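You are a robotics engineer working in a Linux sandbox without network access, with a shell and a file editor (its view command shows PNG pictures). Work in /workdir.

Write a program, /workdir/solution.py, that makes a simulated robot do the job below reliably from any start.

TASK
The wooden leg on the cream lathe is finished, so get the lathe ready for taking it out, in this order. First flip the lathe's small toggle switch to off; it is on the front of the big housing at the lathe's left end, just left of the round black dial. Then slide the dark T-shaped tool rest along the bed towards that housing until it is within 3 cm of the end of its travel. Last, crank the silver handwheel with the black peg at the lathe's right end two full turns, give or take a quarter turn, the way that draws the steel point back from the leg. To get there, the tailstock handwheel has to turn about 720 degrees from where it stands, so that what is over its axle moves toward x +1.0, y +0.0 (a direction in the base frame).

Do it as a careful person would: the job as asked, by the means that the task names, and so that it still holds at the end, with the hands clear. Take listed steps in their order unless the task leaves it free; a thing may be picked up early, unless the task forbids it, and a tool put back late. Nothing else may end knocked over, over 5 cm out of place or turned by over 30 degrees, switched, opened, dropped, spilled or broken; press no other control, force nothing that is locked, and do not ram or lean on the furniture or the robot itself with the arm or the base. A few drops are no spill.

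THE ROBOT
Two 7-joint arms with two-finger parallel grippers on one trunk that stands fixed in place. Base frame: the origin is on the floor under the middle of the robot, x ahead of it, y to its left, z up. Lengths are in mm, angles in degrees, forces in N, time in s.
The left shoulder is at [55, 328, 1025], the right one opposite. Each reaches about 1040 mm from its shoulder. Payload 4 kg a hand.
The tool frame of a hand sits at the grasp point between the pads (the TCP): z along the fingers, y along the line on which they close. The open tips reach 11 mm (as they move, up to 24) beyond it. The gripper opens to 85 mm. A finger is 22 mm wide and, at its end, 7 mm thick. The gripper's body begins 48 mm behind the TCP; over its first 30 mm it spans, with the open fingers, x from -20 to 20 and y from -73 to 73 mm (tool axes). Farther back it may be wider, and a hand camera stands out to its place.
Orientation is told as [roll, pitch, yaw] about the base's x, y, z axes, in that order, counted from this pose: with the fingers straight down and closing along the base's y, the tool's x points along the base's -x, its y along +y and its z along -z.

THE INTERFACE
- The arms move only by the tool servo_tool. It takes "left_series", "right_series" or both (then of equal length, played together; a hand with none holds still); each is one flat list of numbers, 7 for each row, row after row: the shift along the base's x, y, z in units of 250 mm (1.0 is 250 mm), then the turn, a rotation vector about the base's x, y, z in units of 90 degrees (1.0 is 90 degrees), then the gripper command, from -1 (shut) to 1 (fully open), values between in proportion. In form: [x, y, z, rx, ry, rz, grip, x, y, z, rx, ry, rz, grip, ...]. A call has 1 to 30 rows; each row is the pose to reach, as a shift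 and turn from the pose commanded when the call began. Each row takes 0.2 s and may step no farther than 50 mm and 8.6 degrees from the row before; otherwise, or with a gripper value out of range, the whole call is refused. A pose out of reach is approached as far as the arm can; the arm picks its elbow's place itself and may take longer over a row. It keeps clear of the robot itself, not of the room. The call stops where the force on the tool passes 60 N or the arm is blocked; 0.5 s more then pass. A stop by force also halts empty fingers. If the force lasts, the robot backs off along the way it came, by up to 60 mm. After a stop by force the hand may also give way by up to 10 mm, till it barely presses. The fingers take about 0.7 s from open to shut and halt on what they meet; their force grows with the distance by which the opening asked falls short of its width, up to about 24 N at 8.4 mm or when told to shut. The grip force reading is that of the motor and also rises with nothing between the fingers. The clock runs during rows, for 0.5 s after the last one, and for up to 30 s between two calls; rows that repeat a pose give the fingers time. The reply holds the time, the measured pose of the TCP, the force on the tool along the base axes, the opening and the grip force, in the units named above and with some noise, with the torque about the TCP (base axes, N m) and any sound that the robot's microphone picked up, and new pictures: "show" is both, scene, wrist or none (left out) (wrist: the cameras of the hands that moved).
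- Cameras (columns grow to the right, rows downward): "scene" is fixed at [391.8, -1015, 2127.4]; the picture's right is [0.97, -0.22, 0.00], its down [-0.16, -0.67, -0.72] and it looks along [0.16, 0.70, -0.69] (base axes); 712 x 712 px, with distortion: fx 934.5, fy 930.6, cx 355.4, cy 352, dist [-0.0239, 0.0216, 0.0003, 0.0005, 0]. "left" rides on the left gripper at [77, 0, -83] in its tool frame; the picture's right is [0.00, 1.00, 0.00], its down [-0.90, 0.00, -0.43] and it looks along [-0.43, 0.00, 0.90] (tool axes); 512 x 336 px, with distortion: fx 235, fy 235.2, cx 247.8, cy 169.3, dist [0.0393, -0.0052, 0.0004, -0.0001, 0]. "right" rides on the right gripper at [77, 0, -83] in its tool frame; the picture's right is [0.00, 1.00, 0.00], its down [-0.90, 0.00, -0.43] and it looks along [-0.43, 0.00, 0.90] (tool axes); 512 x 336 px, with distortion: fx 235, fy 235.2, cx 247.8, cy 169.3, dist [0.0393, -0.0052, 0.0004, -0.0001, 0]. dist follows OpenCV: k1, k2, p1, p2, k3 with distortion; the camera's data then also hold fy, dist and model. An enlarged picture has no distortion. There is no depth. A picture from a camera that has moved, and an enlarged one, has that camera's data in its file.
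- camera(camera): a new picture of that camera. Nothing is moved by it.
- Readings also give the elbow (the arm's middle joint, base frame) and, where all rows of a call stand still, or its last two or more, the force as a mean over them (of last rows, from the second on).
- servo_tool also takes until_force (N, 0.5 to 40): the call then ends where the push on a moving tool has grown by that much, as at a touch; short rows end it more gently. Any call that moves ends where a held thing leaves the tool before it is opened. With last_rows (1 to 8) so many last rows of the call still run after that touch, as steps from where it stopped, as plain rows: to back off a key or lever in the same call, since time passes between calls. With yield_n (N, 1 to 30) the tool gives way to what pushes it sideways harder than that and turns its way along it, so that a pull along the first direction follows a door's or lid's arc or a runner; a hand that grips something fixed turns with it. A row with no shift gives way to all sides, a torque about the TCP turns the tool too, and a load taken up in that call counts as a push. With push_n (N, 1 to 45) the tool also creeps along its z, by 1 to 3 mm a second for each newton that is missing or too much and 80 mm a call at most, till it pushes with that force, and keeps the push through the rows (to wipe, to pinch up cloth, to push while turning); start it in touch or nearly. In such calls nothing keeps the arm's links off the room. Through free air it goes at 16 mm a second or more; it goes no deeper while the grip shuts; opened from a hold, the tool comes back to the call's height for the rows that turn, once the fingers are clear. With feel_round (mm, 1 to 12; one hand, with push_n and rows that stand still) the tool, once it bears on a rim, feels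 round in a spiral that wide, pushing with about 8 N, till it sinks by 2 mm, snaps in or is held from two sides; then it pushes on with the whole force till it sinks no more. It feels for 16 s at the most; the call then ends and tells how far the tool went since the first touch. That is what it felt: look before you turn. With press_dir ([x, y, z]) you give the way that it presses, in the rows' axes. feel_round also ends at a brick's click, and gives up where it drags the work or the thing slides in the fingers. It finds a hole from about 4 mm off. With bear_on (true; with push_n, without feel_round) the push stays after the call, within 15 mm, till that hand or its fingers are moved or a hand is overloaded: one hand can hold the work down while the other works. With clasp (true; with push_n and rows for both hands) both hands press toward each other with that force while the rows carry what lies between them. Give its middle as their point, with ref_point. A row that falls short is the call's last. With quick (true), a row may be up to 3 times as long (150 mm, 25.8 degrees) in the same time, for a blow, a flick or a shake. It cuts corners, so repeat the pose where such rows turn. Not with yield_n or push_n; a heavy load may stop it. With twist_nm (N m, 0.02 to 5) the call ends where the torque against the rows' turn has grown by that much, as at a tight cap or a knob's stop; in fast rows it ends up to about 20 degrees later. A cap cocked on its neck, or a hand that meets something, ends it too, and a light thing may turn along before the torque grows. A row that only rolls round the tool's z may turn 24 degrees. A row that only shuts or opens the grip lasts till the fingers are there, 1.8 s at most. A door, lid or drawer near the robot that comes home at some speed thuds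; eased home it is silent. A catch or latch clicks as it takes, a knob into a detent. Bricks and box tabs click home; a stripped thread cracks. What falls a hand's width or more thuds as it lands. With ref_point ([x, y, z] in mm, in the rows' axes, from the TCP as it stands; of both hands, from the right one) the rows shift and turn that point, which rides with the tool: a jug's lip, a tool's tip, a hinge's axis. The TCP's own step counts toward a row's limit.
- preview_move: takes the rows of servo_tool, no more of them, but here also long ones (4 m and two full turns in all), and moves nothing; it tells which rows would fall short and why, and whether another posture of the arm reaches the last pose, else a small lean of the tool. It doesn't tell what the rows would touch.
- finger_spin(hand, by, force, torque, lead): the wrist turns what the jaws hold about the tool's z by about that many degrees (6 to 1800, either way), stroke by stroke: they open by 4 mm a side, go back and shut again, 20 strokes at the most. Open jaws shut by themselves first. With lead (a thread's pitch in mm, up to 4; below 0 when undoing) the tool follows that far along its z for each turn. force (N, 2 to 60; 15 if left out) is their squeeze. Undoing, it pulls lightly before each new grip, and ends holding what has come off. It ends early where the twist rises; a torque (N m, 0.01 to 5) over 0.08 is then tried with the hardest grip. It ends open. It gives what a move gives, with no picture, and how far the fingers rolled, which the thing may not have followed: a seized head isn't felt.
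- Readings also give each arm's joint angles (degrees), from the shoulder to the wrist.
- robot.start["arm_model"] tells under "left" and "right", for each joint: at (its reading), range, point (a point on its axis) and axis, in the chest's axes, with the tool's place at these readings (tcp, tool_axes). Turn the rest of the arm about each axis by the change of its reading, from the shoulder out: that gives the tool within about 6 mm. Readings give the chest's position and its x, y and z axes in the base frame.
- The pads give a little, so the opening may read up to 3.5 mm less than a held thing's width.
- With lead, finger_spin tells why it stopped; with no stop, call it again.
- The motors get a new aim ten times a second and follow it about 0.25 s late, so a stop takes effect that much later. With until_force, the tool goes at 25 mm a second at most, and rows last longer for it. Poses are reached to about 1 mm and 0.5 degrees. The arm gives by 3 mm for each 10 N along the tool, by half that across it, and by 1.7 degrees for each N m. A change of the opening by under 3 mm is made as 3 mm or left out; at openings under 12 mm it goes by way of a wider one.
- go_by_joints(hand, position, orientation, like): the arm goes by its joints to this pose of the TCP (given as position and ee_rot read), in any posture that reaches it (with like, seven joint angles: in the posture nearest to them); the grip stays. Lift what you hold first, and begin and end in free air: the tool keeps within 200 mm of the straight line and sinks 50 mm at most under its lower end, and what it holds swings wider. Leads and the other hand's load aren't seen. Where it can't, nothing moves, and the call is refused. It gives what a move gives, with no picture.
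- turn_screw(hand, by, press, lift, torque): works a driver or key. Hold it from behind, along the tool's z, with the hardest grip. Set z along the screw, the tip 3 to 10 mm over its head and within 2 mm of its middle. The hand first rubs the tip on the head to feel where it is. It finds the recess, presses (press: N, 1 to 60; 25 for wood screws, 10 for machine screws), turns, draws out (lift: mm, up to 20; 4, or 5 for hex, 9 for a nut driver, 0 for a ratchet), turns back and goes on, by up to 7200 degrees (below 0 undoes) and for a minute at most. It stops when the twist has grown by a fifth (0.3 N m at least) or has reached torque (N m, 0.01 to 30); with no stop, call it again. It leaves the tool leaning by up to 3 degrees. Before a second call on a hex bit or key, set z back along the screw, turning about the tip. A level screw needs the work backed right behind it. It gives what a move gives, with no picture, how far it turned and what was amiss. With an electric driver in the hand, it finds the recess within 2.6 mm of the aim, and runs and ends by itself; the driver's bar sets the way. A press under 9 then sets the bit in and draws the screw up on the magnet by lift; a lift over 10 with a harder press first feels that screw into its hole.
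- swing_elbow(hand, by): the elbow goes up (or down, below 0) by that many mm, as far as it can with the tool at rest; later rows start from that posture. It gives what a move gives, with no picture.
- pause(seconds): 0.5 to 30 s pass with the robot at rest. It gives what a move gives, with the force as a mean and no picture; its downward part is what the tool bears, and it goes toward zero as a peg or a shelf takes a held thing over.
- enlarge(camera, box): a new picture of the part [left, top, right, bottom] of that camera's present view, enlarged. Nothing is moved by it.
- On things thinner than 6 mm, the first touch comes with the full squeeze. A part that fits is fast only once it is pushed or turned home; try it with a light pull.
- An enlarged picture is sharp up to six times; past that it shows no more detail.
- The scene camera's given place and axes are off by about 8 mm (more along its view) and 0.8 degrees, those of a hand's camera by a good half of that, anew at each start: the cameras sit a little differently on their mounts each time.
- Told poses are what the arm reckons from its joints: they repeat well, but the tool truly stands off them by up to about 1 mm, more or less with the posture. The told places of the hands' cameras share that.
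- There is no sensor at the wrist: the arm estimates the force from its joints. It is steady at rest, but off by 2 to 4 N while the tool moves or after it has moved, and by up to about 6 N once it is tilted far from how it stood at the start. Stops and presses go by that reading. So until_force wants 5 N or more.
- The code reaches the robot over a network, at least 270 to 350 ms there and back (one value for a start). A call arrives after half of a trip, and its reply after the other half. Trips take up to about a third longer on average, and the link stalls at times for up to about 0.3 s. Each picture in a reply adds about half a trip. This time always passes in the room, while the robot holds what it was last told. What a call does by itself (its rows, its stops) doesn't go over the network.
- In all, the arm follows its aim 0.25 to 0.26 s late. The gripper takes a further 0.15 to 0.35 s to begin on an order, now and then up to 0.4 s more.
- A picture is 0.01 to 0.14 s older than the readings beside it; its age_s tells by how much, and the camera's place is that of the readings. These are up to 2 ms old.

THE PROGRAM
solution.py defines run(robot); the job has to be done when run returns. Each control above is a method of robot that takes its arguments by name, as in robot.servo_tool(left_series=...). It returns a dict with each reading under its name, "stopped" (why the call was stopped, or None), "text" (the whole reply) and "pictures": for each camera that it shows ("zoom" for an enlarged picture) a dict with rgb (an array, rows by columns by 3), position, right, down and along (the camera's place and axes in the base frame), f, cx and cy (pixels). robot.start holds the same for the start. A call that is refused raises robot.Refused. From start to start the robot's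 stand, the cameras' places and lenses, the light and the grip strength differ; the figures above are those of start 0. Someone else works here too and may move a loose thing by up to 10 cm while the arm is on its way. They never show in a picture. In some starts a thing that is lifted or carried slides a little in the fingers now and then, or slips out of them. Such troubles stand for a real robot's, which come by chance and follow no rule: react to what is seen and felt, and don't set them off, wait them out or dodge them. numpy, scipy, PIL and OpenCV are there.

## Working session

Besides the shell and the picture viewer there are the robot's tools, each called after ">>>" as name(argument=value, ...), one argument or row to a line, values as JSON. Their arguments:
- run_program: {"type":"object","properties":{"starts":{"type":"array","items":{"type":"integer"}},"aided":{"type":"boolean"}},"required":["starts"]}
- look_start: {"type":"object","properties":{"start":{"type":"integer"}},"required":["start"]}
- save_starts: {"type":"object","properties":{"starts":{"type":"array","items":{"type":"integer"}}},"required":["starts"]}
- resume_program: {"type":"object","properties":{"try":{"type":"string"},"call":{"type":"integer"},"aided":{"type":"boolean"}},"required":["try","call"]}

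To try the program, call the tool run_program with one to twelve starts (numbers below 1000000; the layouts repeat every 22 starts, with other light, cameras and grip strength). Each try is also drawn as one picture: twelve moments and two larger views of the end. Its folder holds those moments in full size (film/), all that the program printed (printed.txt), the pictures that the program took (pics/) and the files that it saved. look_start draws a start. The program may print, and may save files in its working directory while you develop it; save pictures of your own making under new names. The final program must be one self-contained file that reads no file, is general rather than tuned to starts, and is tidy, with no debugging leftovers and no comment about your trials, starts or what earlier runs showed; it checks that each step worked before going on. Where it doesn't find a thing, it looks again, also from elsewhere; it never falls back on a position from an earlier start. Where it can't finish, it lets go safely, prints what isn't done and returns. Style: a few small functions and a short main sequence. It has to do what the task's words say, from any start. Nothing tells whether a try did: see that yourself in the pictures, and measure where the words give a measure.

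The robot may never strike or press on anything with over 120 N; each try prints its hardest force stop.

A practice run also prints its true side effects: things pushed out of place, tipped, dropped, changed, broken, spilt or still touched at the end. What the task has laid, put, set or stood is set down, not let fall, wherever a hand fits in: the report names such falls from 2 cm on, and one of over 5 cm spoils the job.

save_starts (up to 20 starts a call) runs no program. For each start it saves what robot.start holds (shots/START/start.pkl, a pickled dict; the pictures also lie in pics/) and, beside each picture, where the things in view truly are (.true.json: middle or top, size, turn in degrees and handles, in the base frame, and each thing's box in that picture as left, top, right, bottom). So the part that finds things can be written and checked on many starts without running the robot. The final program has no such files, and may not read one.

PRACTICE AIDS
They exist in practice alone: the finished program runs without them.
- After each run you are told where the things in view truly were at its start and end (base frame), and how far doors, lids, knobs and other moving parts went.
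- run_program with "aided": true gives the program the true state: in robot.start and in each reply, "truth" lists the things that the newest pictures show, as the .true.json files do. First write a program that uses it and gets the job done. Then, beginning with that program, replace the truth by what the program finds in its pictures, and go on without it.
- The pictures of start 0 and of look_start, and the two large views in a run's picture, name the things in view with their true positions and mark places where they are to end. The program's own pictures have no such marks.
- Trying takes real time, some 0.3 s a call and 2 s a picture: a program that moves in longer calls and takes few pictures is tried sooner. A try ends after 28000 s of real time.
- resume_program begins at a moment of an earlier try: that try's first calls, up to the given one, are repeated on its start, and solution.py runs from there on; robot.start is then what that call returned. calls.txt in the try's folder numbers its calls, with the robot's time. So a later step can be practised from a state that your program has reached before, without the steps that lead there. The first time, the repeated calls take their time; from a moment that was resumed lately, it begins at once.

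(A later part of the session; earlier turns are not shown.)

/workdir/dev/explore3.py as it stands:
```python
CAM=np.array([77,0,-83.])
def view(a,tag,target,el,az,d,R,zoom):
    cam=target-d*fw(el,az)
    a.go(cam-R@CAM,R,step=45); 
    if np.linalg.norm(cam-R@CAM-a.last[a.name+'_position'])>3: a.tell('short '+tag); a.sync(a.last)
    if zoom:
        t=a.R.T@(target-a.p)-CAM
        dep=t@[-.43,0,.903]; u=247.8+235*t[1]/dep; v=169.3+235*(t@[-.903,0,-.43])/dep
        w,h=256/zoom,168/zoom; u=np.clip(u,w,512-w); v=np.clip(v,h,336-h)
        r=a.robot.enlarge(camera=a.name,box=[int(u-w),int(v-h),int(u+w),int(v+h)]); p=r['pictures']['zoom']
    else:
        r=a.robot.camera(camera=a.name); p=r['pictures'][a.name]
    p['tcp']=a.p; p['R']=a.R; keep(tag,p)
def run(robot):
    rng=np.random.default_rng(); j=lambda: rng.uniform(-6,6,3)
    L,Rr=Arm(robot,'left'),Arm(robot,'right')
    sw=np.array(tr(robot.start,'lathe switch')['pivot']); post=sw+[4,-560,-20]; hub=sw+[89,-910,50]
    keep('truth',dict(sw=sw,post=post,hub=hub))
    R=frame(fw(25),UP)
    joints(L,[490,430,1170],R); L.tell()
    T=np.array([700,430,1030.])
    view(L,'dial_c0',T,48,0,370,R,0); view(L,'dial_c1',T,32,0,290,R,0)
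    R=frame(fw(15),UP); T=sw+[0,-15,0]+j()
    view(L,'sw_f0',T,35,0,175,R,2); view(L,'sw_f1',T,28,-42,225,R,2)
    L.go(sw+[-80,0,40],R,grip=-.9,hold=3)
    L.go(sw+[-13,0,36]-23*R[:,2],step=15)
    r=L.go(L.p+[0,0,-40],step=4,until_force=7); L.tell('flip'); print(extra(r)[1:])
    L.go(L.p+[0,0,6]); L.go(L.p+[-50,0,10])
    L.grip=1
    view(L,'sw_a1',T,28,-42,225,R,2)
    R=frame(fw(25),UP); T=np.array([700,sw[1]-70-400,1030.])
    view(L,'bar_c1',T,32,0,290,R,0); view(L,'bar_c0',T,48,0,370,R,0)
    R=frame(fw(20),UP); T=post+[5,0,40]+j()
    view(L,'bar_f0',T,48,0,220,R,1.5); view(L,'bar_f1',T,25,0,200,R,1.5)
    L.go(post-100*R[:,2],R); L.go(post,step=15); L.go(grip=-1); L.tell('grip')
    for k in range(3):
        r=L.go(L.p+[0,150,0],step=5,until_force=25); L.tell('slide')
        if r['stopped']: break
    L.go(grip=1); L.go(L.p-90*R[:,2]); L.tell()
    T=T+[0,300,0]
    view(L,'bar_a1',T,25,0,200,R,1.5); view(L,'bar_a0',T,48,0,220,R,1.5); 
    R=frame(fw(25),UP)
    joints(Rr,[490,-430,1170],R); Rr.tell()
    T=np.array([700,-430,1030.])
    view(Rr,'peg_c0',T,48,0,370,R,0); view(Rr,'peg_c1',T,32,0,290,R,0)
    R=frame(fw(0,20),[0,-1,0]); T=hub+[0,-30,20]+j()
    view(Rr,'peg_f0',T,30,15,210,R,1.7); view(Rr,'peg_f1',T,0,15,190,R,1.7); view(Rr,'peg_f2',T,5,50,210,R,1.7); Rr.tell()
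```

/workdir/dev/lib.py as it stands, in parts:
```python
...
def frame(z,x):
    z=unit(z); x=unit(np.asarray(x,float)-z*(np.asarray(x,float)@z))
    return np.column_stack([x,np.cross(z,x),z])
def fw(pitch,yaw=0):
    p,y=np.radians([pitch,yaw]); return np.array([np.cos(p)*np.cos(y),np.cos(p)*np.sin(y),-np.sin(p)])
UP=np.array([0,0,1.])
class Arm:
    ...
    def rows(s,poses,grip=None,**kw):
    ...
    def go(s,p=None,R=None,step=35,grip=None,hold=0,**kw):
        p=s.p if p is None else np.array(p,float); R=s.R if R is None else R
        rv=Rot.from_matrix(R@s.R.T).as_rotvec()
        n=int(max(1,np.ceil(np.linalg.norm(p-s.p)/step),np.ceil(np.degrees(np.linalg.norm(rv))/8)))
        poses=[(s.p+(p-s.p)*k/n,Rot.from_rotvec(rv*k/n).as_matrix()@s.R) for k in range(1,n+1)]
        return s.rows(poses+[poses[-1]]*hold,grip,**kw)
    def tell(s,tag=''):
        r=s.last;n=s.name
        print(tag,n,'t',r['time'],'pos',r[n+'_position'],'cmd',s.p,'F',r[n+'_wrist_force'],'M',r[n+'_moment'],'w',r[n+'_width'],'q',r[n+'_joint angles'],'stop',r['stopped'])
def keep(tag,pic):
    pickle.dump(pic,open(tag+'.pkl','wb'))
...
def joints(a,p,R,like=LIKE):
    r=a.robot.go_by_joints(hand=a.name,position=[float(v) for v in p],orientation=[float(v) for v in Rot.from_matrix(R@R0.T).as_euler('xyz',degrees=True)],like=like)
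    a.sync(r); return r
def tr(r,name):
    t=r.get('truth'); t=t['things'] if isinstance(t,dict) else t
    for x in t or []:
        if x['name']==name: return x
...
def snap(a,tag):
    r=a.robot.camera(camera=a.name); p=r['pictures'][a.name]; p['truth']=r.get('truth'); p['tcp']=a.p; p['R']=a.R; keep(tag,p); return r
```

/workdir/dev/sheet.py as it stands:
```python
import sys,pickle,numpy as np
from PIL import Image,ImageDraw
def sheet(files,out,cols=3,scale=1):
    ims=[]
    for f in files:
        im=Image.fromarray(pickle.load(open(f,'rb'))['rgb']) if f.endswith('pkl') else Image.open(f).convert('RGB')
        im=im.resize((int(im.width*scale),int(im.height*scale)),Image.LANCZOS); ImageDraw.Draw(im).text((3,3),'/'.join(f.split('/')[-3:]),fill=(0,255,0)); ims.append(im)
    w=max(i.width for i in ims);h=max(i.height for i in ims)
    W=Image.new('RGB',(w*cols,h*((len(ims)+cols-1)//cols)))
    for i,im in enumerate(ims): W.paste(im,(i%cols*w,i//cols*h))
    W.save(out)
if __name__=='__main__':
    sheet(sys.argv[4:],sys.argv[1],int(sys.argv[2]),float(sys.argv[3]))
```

View /workdir/pics/a.png

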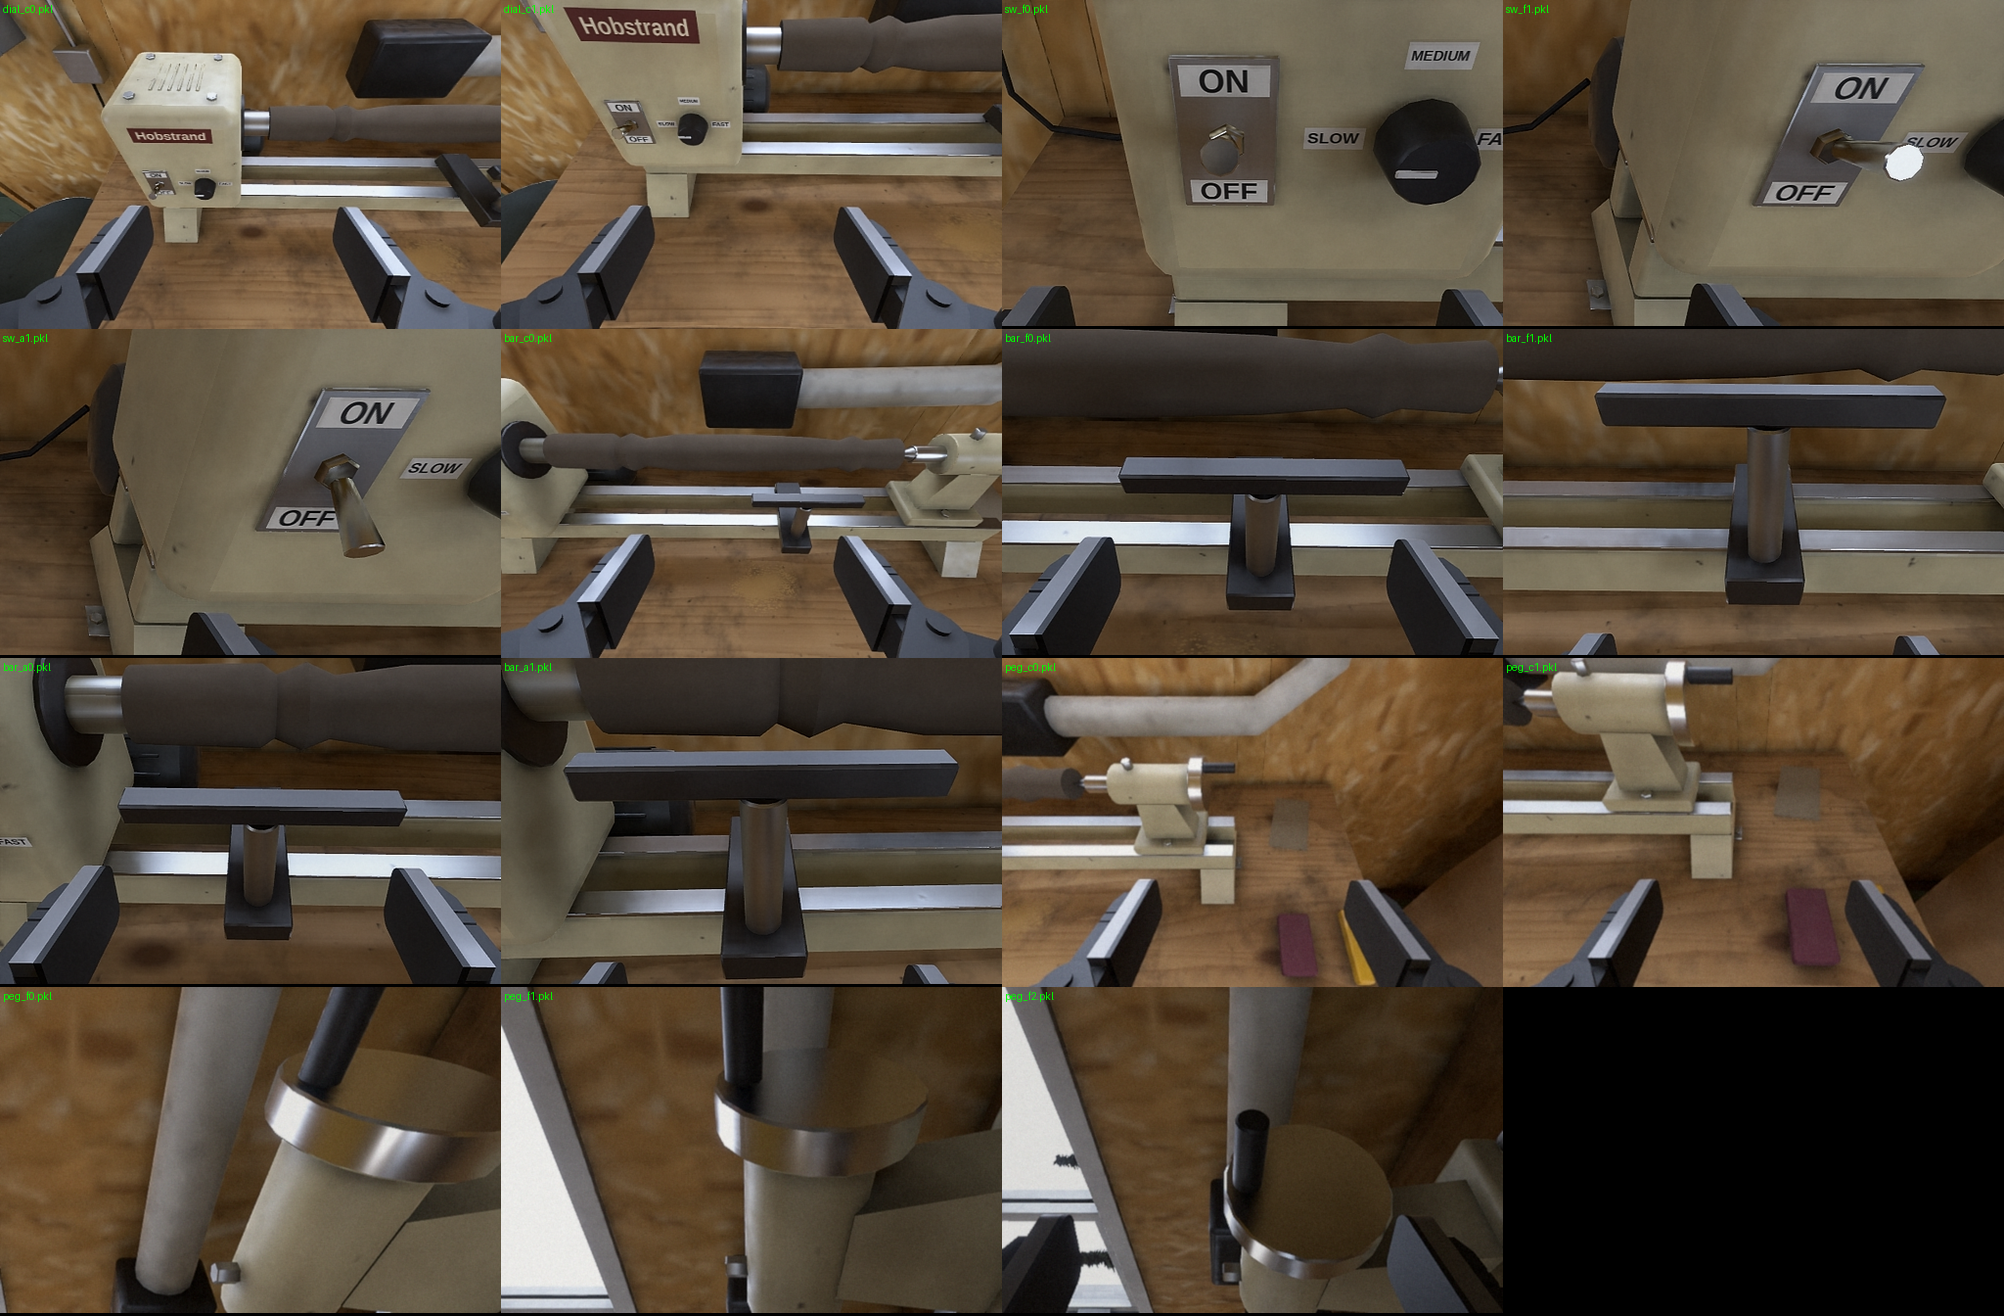

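```bash
cd /workdir/dev; python3 - <<'EOF'
s=open('lib.py').read()
s=s.replace("""        return s.rows(poses+[poses[-1]]*hold,grip,**kw)""","""        sh=np.array([55,328 if s.name=='left' else -328,1025.])
        def lift(p,R):
            w=p-310*R[:,2]-sh
            return p+UP*max(0,np.sqrt(max(0,265**2-w[0]**2-w[1]**2))-w[2]) if w@w<265**2 else p
        poses=[(lift(p,R),R) for p,R in poses]
        return s.rows(poses+[poses[-1]]*hold,grip,**kw)""")
open('lib.py','w').write(s)
s=open('explore3.py').read()
s=s[:s.index('def run')].replace('step=45','step=30').replace("np.linalg.norm(cam-R@CAM-a.last","np.linalg.norm(a.p-a.last")+'''
def run(robot):
    rng=np.random.default_rng(); j=lambda: rng.uniform(-6,6,3)
    L,Rr=Arm(robot,'left'),Arm(robot,'right')
    sw=np.array(tr(robot.start,'lathe switch')['pivot']); post=sw+[4,-560,-20]; hub=sw+[89,-910,50]
    keep('truth',dict(sw=sw,post=post,hub=hub))
    R=frame(fw(25),UP)
    joints(L,[490,480,1170],R)
    T=np.array([700,450,1050.])
    view(L,'dial_c0',T,48,0,340,R,0); view(L,'dial_c1',T,30,0,270,R,0)
    R=frame(fw(15),UP); T=sw+[0,-15,0]+j()
    view(L,'sw_f0',T,35,0,175,R,2); view(L,'sw_f1',T,32,-42,225,R,2)
    L.go(sw+[-80,0,40],R,grip=-1,hold=3)
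    L.go(sw+[-13,0,36]-23*R[:,2],step=15)
    r=L.go(L.p+[0,0,-40],step=4,until_force=7); print('flip',np.array(r['left_position'])-sw,r['left_wrist_force'],'click' in r['text'])
    L.go(L.p+[0,0,6]); L.go(L.p+[-50,0,10])
    L.grip=1
    view(L,'sw_a1',T,32,-42,225,R,2)
    R=frame(fw(25),UP); T=np.array([700,sw[1]-70-400,1050.])
    L.go([500,450,1150],R)
    view(L,'bar_c0',T,48,0,340,R,0); view(L,'bar_c1',T,30,0,270,R,0)
    T=post+[5,0,45]+j()
    view(L,'bar_f0',T,50,0,250,R,1.5); view(L,'bar_f1',T,28,0,220,R,1.5)
    L.go(post-90*R[:,2],R); L.go(post,step=15); L.go(grip=-1)
    for k in range(3):
        r=L.go(L.p+[0,150,0],step=5,until_force=25)
        if r['stopped']: break
    L.tell('slide')
    L.go(grip=1); L.go(L.p-90*R[:,2])
    T=T+[0,300,0]
    view(L,'bar_a1',T,28,0,220,R,1.5); view(L,'bar_a0',T,50,0,250,R,1.5); 
    joints(Rr,[490,-480,1170],R)
    T=np.array([700,-450,1050.])
    view(Rr,'peg_c0',T,48,0,340,R,0); view(Rr,'peg_c1',T,30,0,270,R,0)
    R=frame(fw(10,25),UP); T=hub+[0,-30,20]+j()
    view(Rr,'peg_f0',T,40,5,220,R,1.7); view(Rr,'peg_f1',T,14,5,200,R,1.7); view(Rr,'peg_f2',T,20,55,220,R,1.7); Rr.tell()
'''
open('explore3.py','w').write(s)
EOF
sed -i "s/print('SHORT',r\['text'\].split('\\\\n')\[0:3\]); s.sync(r)/s.sync(r)/" lib.py; grep -n SHORT lib.py; cat lib.py explore3.py > ../solution.py
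```

```text
(no output)
```

>>> run_program(
  starts=[2,3,4],
  aided=true,
)

```text
start 2: the program ran to its end; ended at 99 s after 48 calls; force stops 0; side effects: none; picture: runs/008_start2/film.png
truly, at the start (base frame, mm): lathe switch middle [643.0, 510.0, 1009.0], turned to 50.0 degrees (shut 0.0, open 50.0); tool rest middle [702.0, -50.0, 950.0], slid to 0.0 (shut 0.0, open 300.0); tailstock handwheel middle [750.0, -404.0, 1052.0], turned to -0.0 degrees (shut -1080.0, open 60.0); lathe speed dial middle [654.0, 440.0, 1000.0], turned to 0.0 degrees (shut 0.0, open 180.0); tailstock centre middle [750.0, -255.0, 1050.0], slid to -0.0 (shut -9.0, open 0.0); abrasive block middle [570.0, -570.0, 815.0], turned 0.0 degrees
truly, at the end (base frame, mm): lathe switch middle [643.0, 510.0, 991.0], turned to -0.0 degrees (shut 0.0, open 50.0); tool rest middle [702.0, 250.0, 950.0], slid to 300.0 (shut 0.0, open 300.0); tailstock handwheel middle [750.0, -404.0, 1052.0], turned to -0.0 degrees (shut -1080.0, open 60.0); lathe speed dial middle [654.0, 440.0, 1000.0], turned to 0.0 degrees (shut 0.0, open 180.0); turned leg middle [750.0, 80.0, 1050.0], turned to 108154.3 degrees (shut 0.0, open 360.0); waxing cloth middle [879.0, -605.0, 801.0], its own corners [[960.0, -666.0, 801.0], [960.0, -664.0, 803.0], [785.0, -631.0, 803.0], [784.0, -632.0, 801.0]], 58% lying open; tailstock centre middle [750.0, -255.0, 1050.0], slid to -0.0 (shut -9.0, open 0.0)
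truly, parts that move: lathe switch turns from 0 (shut) to 50 (open) degrees: 50 at the start, -0 to 50 on the way, -0 at the end; tool rest slides from 0 (shut) to 300 (open) mm: 0 at the start, 0 to 300 on the way, 300 at the end; tailstock handwheel turns from -1080 (shut) to 60 (open) degrees: -0 at the start, -0 to -0 on the way, -0 at the end; lathe speed dial turns from 0 (shut) to 180 (open) degrees: 0 at the start, 0 to 0 on the way, 0 at the end; tailstock centre slides from -9 (shut) to 0 (open) mm: -0 at the start, -0 to -0 on the way, -0 at the end; turned leg turns from 0 (shut) to 360 (open) degrees: 71073.8 at the start, 71073.8 to 108154 on the way, 108154 at the end
flip [-35.3   0.   14. ] [0.7, 1.0, -0.1] True
slide left t 69.3 pos [666.8, 249.0, 979.5] cmd [666.8 249.  979.5] F [0.4, -4.1, 0.0] M [0.66, -0.05, 0.38] w 21.1 q [-125.3, -70.7, -85.3, 124.9, 43.1, -76.2, -89.5] stop stopped in row 15 (left hand): the arm was blocked (hand on something outside); the commanded pose is now the measured one
 right t 98.4 pos [694.4, -566.0, 1049.3] cmd [ 694.3 -565.6 1049.5] F [-0.7, 2.1, -0.1] M [-0.02, -0.36, -0.22] w 85.1 q [-80.6, 89.4, -101.4, 90.1, 53.2, 26.4, 35.6] stop None

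start 3: the program ran to its end; ended at 101 s after 48 calls; force stops 0; side effects: none; picture: runs/008_start3/film.png
truly, at the start (base frame, mm): lathe switch middle [643.0, 460.0, 1009.0], turned to 50.0 degrees (shut 0.0, open 50.0); tool rest middle [702.0, -100.0, 950.0], slid to 0.0 (shut 0.0, open 300.0); tailstock handwheel middle [750.0, -454.0, 1052.0], turned to -0.0 degrees (shut -1080.0, open 60.0); lathe speed dial middle [654.0, 390.0, 1000.0], turned to 0.0 degrees (shut 0.0, open 180.0); tailstock centre middle [750.0, -305.0, 1050.0], slid to -0.0 (shut -9.0, open 0.0)
truly, at the end (base frame, mm): lathe switch middle [643.0, 460.0, 991.0], turned to -0.0 degrees (shut 0.0, open 50.0); tool rest middle [702.0, 200.0, 950.0], slid to 300.0 (shut 0.0, open 300.0); tailstock handwheel middle [750.0, -454.0, 1052.0], turned to -0.0 degrees (shut -1080.0, open 60.0); lathe speed dial middle [654.0, 390.0, 1000.0], turned to 0.0 degrees (shut 0.0, open 180.0); turned leg middle [750.0, 30.0, 1050.0], turned to 107614.3 degrees (shut 0.0, open 360.0); abrasive block middle [570.0, -620.0, 815.0], turned 0.0 degrees; wax stick middle [570.0, -730.0, 813.0], turned 0.0 degrees; waxing cloth middle [879.0, -655.0, 801.0], its own corners [[960.0, -716.0, 801.0], [960.0, -714.0, 803.0], [785.0, -681.0, 803.0], [784.0, -682.0, 801.0]], 58% lying open; tailstock centre middle [750.0, -305.0, 1050.0], slid to -0.0 (shut -9.0, open 0.0)
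truly, parts that move: lathe switch turns from 0 (shut) to 50 (open) degrees: 50 at the start, -0 to 50 on the way, -0 at the end; tool rest slides from 0 (shut) to 300 (open) mm: 0 at the start, 0 to 300 on the way, 300 at the end; tailstock handwheel turns from -1080 (shut) to 60 (open) degrees: -0 at the start, -0 to -0 on the way, -0 at the end; lathe speed dial turns from 0 (shut) to 180 (open) degrees: 0 at the start, 0 to 0 on the way, 0 at the end; tailstock centre slides from -9 (shut) to 0 (open) mm: -0 at the start, -0 to -0 on the way, -0 at the end; turned leg turns from 0 (shut) to 360 (open) degrees: 77703.8 at the start, 77703.8 to 107614 on the way, 107614 at the end
flip [-35.5  -0.7  14.6] [-0.6, 0.8, 5.0] True
slide left t 70.1 pos [666.3, 199.8, 980.1] cmd [666.3 199.8 980.1] F [0.2, -2.3, 1.5] M [0.54, 0.2, 0.14] w 21.3 q [-117.6, -70.5, -85.8, 123.3, 43.2, -67.8, -93.6] stop stopped in row 15 (left hand): the arm was blocked (hand on something outside); the commanded pose is now the measured one
 right t 100.6 pos [698.4, -621.2, 1059.9] cmd [ 698.4 -622.  1060.2] F [-1.7, -1.4, -5.2] M [0.26, -0.57, 0.07] w 85.3 q [-79.5, 91.7, -106.8, 79.1, 47.4, 37.2, 45.7] stop None

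start 4: the program ran to its end; ended at 95 s after 48 calls; force stops 0; side effects: none; picture: runs/008_start4/film.png
truly, at the start (base frame, mm): lathe switch middle [643.0, 560.0, 1009.0], turned to 50.0 degrees (shut 0.0, open 50.0); tool rest middle [702.0, 0.0, 950.0], slid to 0.0 (shut 0.0, open 300.0); tailstock handwheel middle [750.0, -354.0, 1052.0], turned to -0.0 degrees (shut -1080.0, open 60.0); tailstock centre middle [750.0, -205.0, 1050.0], slid to -0.0 (shut -9.0, open 0.0); lathe speed dial middle [654.0, 490.0, 1000.0], turned to 0.0 degrees (shut 0.0, open 180.0); abrasive block middle [570.0, -520.0, 815.0], turned 0.0 degrees
truly, at the end (base frame, mm): lathe switch middle [643.0, 560.0, 991.0], turned to -0.0 degrees (shut 0.0, open 50.0); tool rest middle [702.0, 271.0, 950.0], slid to 271.2 (shut 0.0, open 300.0); tailstock handwheel middle [750.0, -354.0, 1052.0], turned to -0.0 degrees (shut -1080.0, open 60.0); lathe speed dial middle [654.0, 490.0, 1000.0], turned to 0.0 degrees (shut 0.0, open 180.0); turned leg middle [750.0, 130.0, 1050.0], turned to 128074.3 degrees (shut 0.0, open 360.0); tailstock centre middle [750.0, -205.0, 1050.0], slid to -0.0 (shut -9.0, open 0.0); waxing cloth middle [879.0, -555.0, 801.0], its own corners [[960.0, -616.0, 801.0], [960.0, -614.0, 803.0], [785.0, -581.0, 803.0], [784.0, -582.0, 801.0]], 58% lying open
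truly, parts that move: lathe switch turns from 0 (shut) to 50 (open) degrees: 50 at the start, -0 to 50 on the way, -0 at the end; tool rest slides from 0 (shut) to 300 (open) mm: 0 at the start, 0 to 271.2 on the way, 271.2 at the end; tailstock handwheel turns from -1080 (shut) to 60 (open) degrees: -0 at the start, -0 to -0 on the way, -0 at the end; tailstock centre slides from -9 (shut) to 0 (open) mm: -0 at the start, -0 to -0 on the way, -0 at the end; lathe speed dial turns from 0 (shut) to 180 (open) degrees: 0 at the start, 0 to 0 on the way, 0 at the end; turned leg turns from 0 (shut) to 360 (open) degrees: 85743.8 at the start, 85743.8 to 128074 on the way, 128074 at the end
flip [-35.8  -0.1  14.3] [-1.1, -1.6, 3.3] True
slide left t 65.3 pos [665.6, 270.8, 980.3] cmd [665.6 270.8 980.3] F [0.0, -14.1, 0.3] M [-0.81, 0.06, 0.16] w 20.0 q [-170.1, -27.7, -175.5, 126.6, 172.0, 38.5, -177.6] stop None
short bar_a1 left t 70.4 pos [517.3, 316.4, 1087.6] cmd [ 517.6  305.9 1085.7] F [-1.1, -2.3, 0.6] M [0.04, -0.09, 0.38] w 85.3 q [-155.0, 5.4, -156.6, 141.0, 169.5, 21.6, -168.4] stop None
 right t 94.6 pos [689.7, -516.8, 1054.9] cmd [ 689.7 -516.5 1055.8] F [1.0, 0.3, 2.0] M [0.25, 0.74, -0.02] w 85.3 q [-80.5, 84.0, -96.1, 98.0, 59.4, 16.8, 24.0] stop None
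```

```bash
cd /workdir/dev; python3 - <<'EOF'
s=open('explore3.py').read()
s=s[:s.index('def run')].replace("keep(tag,p)","keep(tag,p); Q(a,tag)")+'''
def Q(a,tag): print(tag,np.round(a.p).astype(int),np.round(a.last[a.name+'_joint angles']).astype(int))
def run(robot):
    rng=np.random.default_rng(); j=lambda: rng.uniform(-6,6,3)
    L,Rr=Arm(robot,'left'),Arm(robot,'right')
    sw=np.array(tr(robot.start,'lathe switch')['pivot']); post=sw+[4,-560,-20]; hub=sw+[89,-910,50]
    keep('truth',dict(sw=sw,post=post,hub=hub))
    R=frame(fw(12,-20),UP)
    joints(L,[500,530,1140],R,like=[-70,45,-45,120,60,-45,-20]); Q(L,'in')
    T=np.array([700,480,1040.])
    view(L,'dial_c0',T,38,-20,350,R,0); view(L,'dial_c1',T,18,-20,270,R,0)
    T=sw+[0,-15,0]+j()
    view(L,'sw_f1',T,30,-45,225,R,2); view(L,'sw_f0',T,35,-5,175,R,2); 
    L.go(sw+[-80,20,40],R,grip=-1,hold=3)
    L.go(sw+[-13,0,36]-23*R[:,2],step=15)
    r=L.go(L.p+[0,0,-40],step=4,until_force=7); print('flip',np.array(r['left_position'])-sw,r['left_wrist_force'],'click' in r['text'])
    L.go(L.p+[0,0,6]); L.go(L.p+[-50,0,10])
    L.grip=1
    view(L,'sw_a1',T,30,-45,225,R,2)
    L.go([540,400,1080],frame(fw(15,-45),UP)); Q(L,'via')
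    L.go([540,50,1080]); Q(L,'via')
    R=frame(fw(15,-10),UP); T=np.array([700,sw[1]-70-450,1040.])
    view(L,'bar_c0',T,38,-10,350,R,0); view(L,'bar_c1',T,18,-10,270,R,0)
    T=post+[5,0,45]+j()
    view(L,'bar_f0',T,45,0,240,R,1.5); view(L,'bar_f1',T,22,0,210,R,1.5)
    L.go(post-90*R[:,2],R); L.go(post,step=15); L.go(grip=-1); Q(L,'grip')
    for k in range(3):
        r=L.go(L.p+[0,150,0],step=5,until_force=25)
        if r['stopped']: break
    Q(L,'slide')
    L.go(grip=1); L.go(L.p-70*R[:,2])
    T=T+[0,300,0]; R=frame(fw(15,-40),UP)
    view(L,'bar_a1',T,22,-35,230,R,1.5); view(L,'bar_a0',T,45,-35,250,R,1.5); 
    R=frame(fw(12,20),UP)
    joints(Rr,[500,-530,1140],R,like=[-70,45,-45,120,60,-45,-20]); Q(Rr,'in')
    T=np.array([700,-480,1040.])
    view(Rr,'peg_c0',T,42,20,350,R,0); view(Rr,'peg_c1',T,24,20,290,R,0)
    R=frame(fw(10,25),UP); T=hub+[0,-30,20]+j()
    view(Rr,'peg_f0',T,40,5,220,R,1.7); view(Rr,'peg_f1',T,14,5,200,R,1.7); view(Rr,'peg_f2',T,20,55,220,R,1.7)
    R=frame(fw(0,15),[0,-1,0])
    Rr.go(hub+[-100,-70,32],R); Q(Rr,'pre')
'''
open('explore3.py','w').write(s)
EOF
cat lib.py explore3.py > ../solution.py
```

```text
(no output)
```

>>> run_program(
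  starts=[5,6,7],
  aided=true,
)

```text
start 5: the program crashed; ended at 74 s after 34 calls; force stops 0; side effects: none; picture: runs/009_start5/film.png
truly, at the start (base frame, mm): lathe switch middle [643.0, 510.0, 1009.0], turned to 50.0 degrees (shut 0.0, open 50.0); tool rest middle [702.0, -50.0, 950.0], slid to 0.0 (shut 0.0, open 300.0); tailstock handwheel middle [750.0, -404.0, 1052.0], turned to -0.0 degrees (shut -1080.0, open 60.0); lathe speed dial middle [654.0, 440.0, 1000.0], turned to 0.0 degrees (shut 0.0, open 180.0); tailstock centre middle [750.0, -255.0, 1050.0], slid to -0.0 (shut -9.0, open 0.0); abrasive block middle [570.0, -570.0, 815.0], turned 0.0 degrees
truly, at the end (base frame, mm): lathe switch middle [643.0, 510.0, 991.0], turned to -0.0 degrees (shut 0.0, open 50.0); tool rest middle [702.0, 250.0, 950.0], slid to 300.0 (shut 0.0, open 300.0); tailstock handwheel middle [750.0, -404.0, 1052.0], turned to -0.0 degrees (shut -1080.0, open 60.0); lathe speed dial middle [654.0, 440.0, 1000.0], turned to 0.0 degrees (shut 0.0, open 180.0); turned leg middle [750.0, 80.0, 1050.0], turned to 113914.3 degrees (shut 0.0, open 360.0); tailstock centre middle [750.0, -255.0, 1050.0], slid to -0.0 (shut -9.0, open 0.0); abrasive block middle [570.0, -570.0, 815.0], turned 0.0 degrees
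truly, parts that move: lathe switch turns from 0 (shut) to 50 (open) degrees: 50 at the start, -0 to 50 on the way, -0 at the end; tool rest slides from 0 (shut) to 300 (open) mm: 0 at the start, 0 to 300 on the way, 300 at the end; tailstock handwheel turns from -1080 (shut) to 60 (open) degrees: -0 at the start, -0 to -0 on the way, -0 at the end; lathe speed dial turns from 0 (shut) to 180 (open) degrees: 0 at the start, 0 to 0 on the way, 0 at the end; tailstock centre slides from -9 (shut) to 0 (open) mm: -0 at the start, -0 to -0 on the way, -0 at the end; turned leg turns from 0 (shut) to 360 (open) degrees: 91533.8 at the start, 91533.8 to 113914 on the way, 113914 at the end
in [ 500  530 1140] [-71  17 -10 118  95 -74 -46]
dial_c0 [ 502  552 1163] [-71  17  -9 113  97 -75 -52]
dial_c1 [ 520  546 1031] [-69  34 -11 121  89 -70 -26]
sw_f1 [ 590  606 1024] [-64  41 -11 104  90 -66 -36]
sw_f0 [ 585  481 1012] [-58  36 -15 124  73 -62 -17]
flip [-34.3   6.9  13.7] [-2.1, -4.5, -4.7] True
sw_a1 [ 590  606 1024] [-65  41 -11 104  90 -66 -36]
via [ 540  400 1080] [-58  27 -16 114 104 -72 -42]
via [ 540   50 1080] [-12  19 -32 132  33 -42  -8]
bar_c0 [ 488   27 1160] [ 33   8 -32 124 -76 -56  52]
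bar_c1 [ 506   24 1028] [ 37  29 -28 133 -57 -73  26]
bar_f0 [ 555  -55 1098] [ 39  27 -27 112 -67 -62  47]
bar_f1 [ 530  -55 1007] [ 43  38 -26 119 -60 -74  31]
grip [665 -50 980] [ 33  46 -20 105 -47 -61  34]
slide [665 250 979] [ -8  37 -17 132   3 -62  10]
Traceback (most recent call last):
  File "solution.py", line 104, in run
    L.go(grip=1); L.go(L.p-70*R[:,2])
                  ~~~~^^^^^^^^^^^^^^^
  File "solution.py", line 42, in go
    return s.rows(poses+[poses[-1]]*hold,grip,**kw)
           ~~~~~~^^^^^^^^^^^^^^^^^^^^^^^^^^^^^^^^^^
  File "solution.py", line 26, in rows
    r=s.robot.servo_tool(**{s.name+'_series':[float(v) for v in flat]},**kw)
Refused: row 2 steps farther than a row can; nothing moved

start 6: the program ran to its end; ended at 104 s after 50 calls; force stops 0; side effects: none; picture: runs/009_start6/film.png
truly, at the start (base frame, mm): lathe switch middle [643.0, 460.0, 1009.0], turned to 50.0 degrees (shut 0.0, open 50.0); tool rest middle [702.0, -100.0, 950.0], slid to 0.0 (shut 0.0, open 300.0); tailstock handwheel middle [750.0, -454.0, 1052.0], turned to -0.0 degrees (shut -1080.0, open 60.0); lathe speed dial middle [654.0, 390.0, 1000.0], turned to 0.0 degrees (shut 0.0, open 180.0); tailstock centre middle [750.0, -305.0, 1050.0], slid to -0.0 (shut -9.0, open 0.0)
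truly, at the end (base frame, mm): lathe switch middle [643.0, 460.0, 991.0], turned to -0.0 degrees (shut 0.0, open 50.0); tool rest middle [702.0, 200.0, 950.0], slid to 300.0 (shut 0.0, open 300.0); tailstock handwheel middle [750.0, -454.0, 1052.0], turned to -0.0 degrees (shut -1080.0, open 60.0); lathe speed dial middle [654.0, 390.0, 1000.0], turned to 0.0 degrees (shut 0.0, open 180.0); tailstock centre middle [750.0, -305.0, 1050.0], slid to -0.0 (shut -9.0, open 0.0); turned leg middle [750.0, 30.0, 1050.0], turned to 117694.3 degrees (shut 0.0, open 360.0); waxing cloth middle [879.0, -655.0, 801.0], its own corners [[960.0, -716.0, 801.0], [960.0, -714.0, 803.0], [785.0, -681.0, 803.0], [784.0, -682.0, 801.0]], 58% lying open
truly, parts that move: lathe switch turns from 0 (shut) to 50 (open) degrees: 50 at the start, -0 to 50 on the way, -0 at the end; tool rest slides from 0 (shut) to 300 (open) mm: 0 at the start, 0 to 300 on the way, 300 at the end; tailstock handwheel turns from -1080 (shut) to 60 (open) degrees: -0 at the start, -0 to -0 on the way, -0 at the end; lathe speed dial turns from 0 (shut) to 180 (open) degrees: 0 at the start, 0 to 0 on the way, 0 at the end; tailstock centre slides from -9 (shut) to 0 (open) mm: -0 at the start, -0 to -0 on the way, -0 at the end; turned leg turns from 0 (shut) to 360 (open) degrees: 95973.8 at the start, 95973.8 to 117694 on the way, 117694 at the end
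in [ 500  530 1140] [-73  17 -12 118  95 -73 -46]
dial_c0 [ 502  552 1163] [-73  17 -11 113  97 -75 -52]
dial_c1 [ 520  546 1031] [-70  34 -11 121  89 -70 -26]
sw_f1 [ 582  564 1017] [-64  39 -13 112  86 -65 -29]
sw_f0 [ 577  439 1005] [-55  36 -17 131  66 -63  -9]
flip [-34.6   7.4  13.4] [-0.9, 2.0, 1.7] True
sw_a1 [ 582  564 1017] [-64  39 -13 112  86 -64 -30]
via [ 540  400 1080] [-59  27 -17 113 105 -71 -43]
via [ 540   50 1080] [-12  19 -33 132  34 -42  -9]
bar_c0 [ 488  -23 1160] [ 41  14 -30 116 -79 -61  54]
bar_c1 [ 506  -26 1028] [ 44  32 -25 125 -62 -72  29]
bar_f0 [ 562 -105 1101] [ 45  31 -24 102 -71 -62  52]
bar_f1 [ 537 -105 1010] [ 49  40 -22 110 -64 -70  36]
grip [ 665 -100  980] [ 39  48 -19  97 -53 -59  39]
slide [665 200 980] [  1  37 -15 130  -4 -61  10]
bar_a1 [ 544  289 1018] [-63  37 -44 132  75 -45 -11]
bar_a0 [ 574  268 1108] [-65  24 -52 123  84 -42 -38]
in [ 500 -530 1140] [-71  17 -10 118  94 -73 -46]
peg_c0 [ 517 -547 1182] [-70  16 -10 110  97 -74 -56]
peg_c1 [ 512 -548 1065] [-71  29 -11 120  92 -71 -32]
peg_f0 [ 643 -468 1124] [-54  28 -18 108  83 -58 -44]
peg_f1 [ 618 -471 1031] [-56  37 -16 116  78 -62 -25]
peg_f2 [ 692 -623 1058] [-56  48 -11  81  95 -66 -53]
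pre [ 650 -520 1082] [ -60   40  -25  115   64  -63 -107]

start 7: the program ran to its end; ended at 103 s after 50 calls; force stops 0; side effects: none; picture: runs/009_start7/film.png
truly, at the start (base frame, mm): lathe switch middle [643.0, 560.0, 1009.0], turned to 50.0 degrees (shut 0.0, open 50.0); tool rest middle [702.0, 0.0, 950.0], slid to 0.0 (shut 0.0, open 300.0); tailstock handwheel middle [750.0, -354.0, 1052.0], turned to -0.0 degrees (shut -1080.0, open 60.0); tailstock centre middle [750.0, -205.0, 1050.0], slid to -0.0 (shut -9.0, open 0.0); lathe speed dial middle [654.0, 490.0, 1000.0], turned to 0.0 degrees (shut 0.0, open 180.0); abrasive block middle [570.0, -520.0, 815.0], turned 0.0 degrees
truly, at the end (base frame, mm): tool rest middle [702.0, 300.0, 950.0], slid to 300.0 (shut 0.0, open 300.0); tailstock handwheel middle [750.0, -354.0, 1052.0], turned to -0.0 degrees (shut -1080.0, open 60.0); lathe speed dial middle [654.0, 490.0, 1000.0], turned to 0.0 degrees (shut 0.0, open 180.0); tailstock centre middle [750.0, -205.0, 1050.0], slid to -0.0 (shut -9.0, open 0.0); turned leg middle [750.0, 130.0, 1050.0], turned to 127474.3 degrees (shut 0.0, open 360.0); waxing cloth middle [879.0, -555.0, 801.0], its own corners [[960.0, -616.0, 801.0], [960.0, -614.0, 803.0], [785.0, -581.0, 803.0], [784.0, -582.0, 801.0]], 58% lying open
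truly, parts that move: lathe switch turns from 0 (shut) to 50 (open) degrees: 50 at the start, -0 to 50 on the way, -0 at the end; tool rest slides from 0 (shut) to 300 (open) mm: 0 at the start, 0 to 300 on the way, 300 at the end; tailstock handwheel turns from -1080 (shut) to 60 (open) degrees: -0 at the start, -0 to -0 on the way, -0 at the end; tailstock centre slides from -9 (shut) to 0 (open) mm: -0 at the start, -0 to -0 on the way, -0 at the end; lathe speed dial turns from 0 (shut) to 180 (open) degrees: 0 at the start, 0 to 0 on the way, 0 at the end; turned leg turns from 0 (shut) to 360 (open) degrees: 105634 at the start, 105634 to 127474 on the way, 127474 at the end
in [ 500  530 1140] [-73  17 -12 118  95 -72 -46]
dial_c0 [ 502  552 1163] [-74  17 -12 113  97 -74 -51]
dial_c1 [ 520  546 1031] [-70  34 -12 121  89 -69 -25]
sw_f1 [ 579  664 1015] [-68  46  -9  95  96 -70 -41]
sw_f0 [ 574  539 1003] [-64  40 -14 118  82 -65 -22]
flip [-34.5   7.8  13.5] [1.6, 2.1, 2.0] True
sw_a1 [ 579  664 1015] [-68  46  -9  95  96 -70 -41]
via [ 540  400 1080] [-58  27 -15 113 104 -72 -42]
via [ 540   50 1080] [-12  19 -32 132  34 -42  -9]
bar_c0 [ 488   77 1160] [ 22   2 -34 129 -71 -48  49]
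bar_c1 [ 506   74 1028] [ 28  28 -32 139 -51 -74  23]
bar_f0 [ 561  -13 1098] [ 31  25 -31 117 -63 -61  45]
bar_f1 [ 536  -13 1007] [ 36  37 -30 125 -55 -76  29]
grip [665   0 980] [ 24  44 -25 112 -40 -64  31]
slide [666 301 980] [-21  38 -20 131  16 -59   8]
bar_a1 [ 542  381 1014] [-58  34 -18 123  94 -64 -26]
bar_a0 [ 572  360 1105] [-54  23 -20 116  95 -63 -44]
in [ 500 -530 1140] [-70  17  -9 118  95 -74 -46]
peg_c0 [ 517 -547 1182] [-69  16  -9 110  96 -74 -56]
peg_c1 [ 512 -548 1065] [-70  29 -10 120  92 -71 -32]
peg_f0 [ 638 -361 1120] [-46  22 -22 120  66 -52 -31]
peg_f1 [ 613 -364 1027] [-45  34 -19 130  59 -62  -9]
peg_f2 [ 688 -516 1054] [-52  41 -16  99  84 -59 -38]
pre [ 650 -420 1082] [-56  39 -35 126  46 -61 -89]
```

```bash
cd /workdir/runs; python3 ../dev/sheet.py /workdir/pics/a.png 5 0.78 009_start6/{dial_c0,dial_c1,sw_f0,sw_f1,sw_a1,bar_c0,bar_c1,bar_f0,bar_f1,bar_a0,peg_c0,peg_c1,peg_f0,peg_f1,peg_f2}.pkl 009_start7/{peg_c0,peg_c1,peg_f0,peg_f1,peg_f2}.pkl 008_start2/{bar_f0,bar_f1,peg_f0,peg_f1,peg_f2}.pkl
```

```text
(no output)
```

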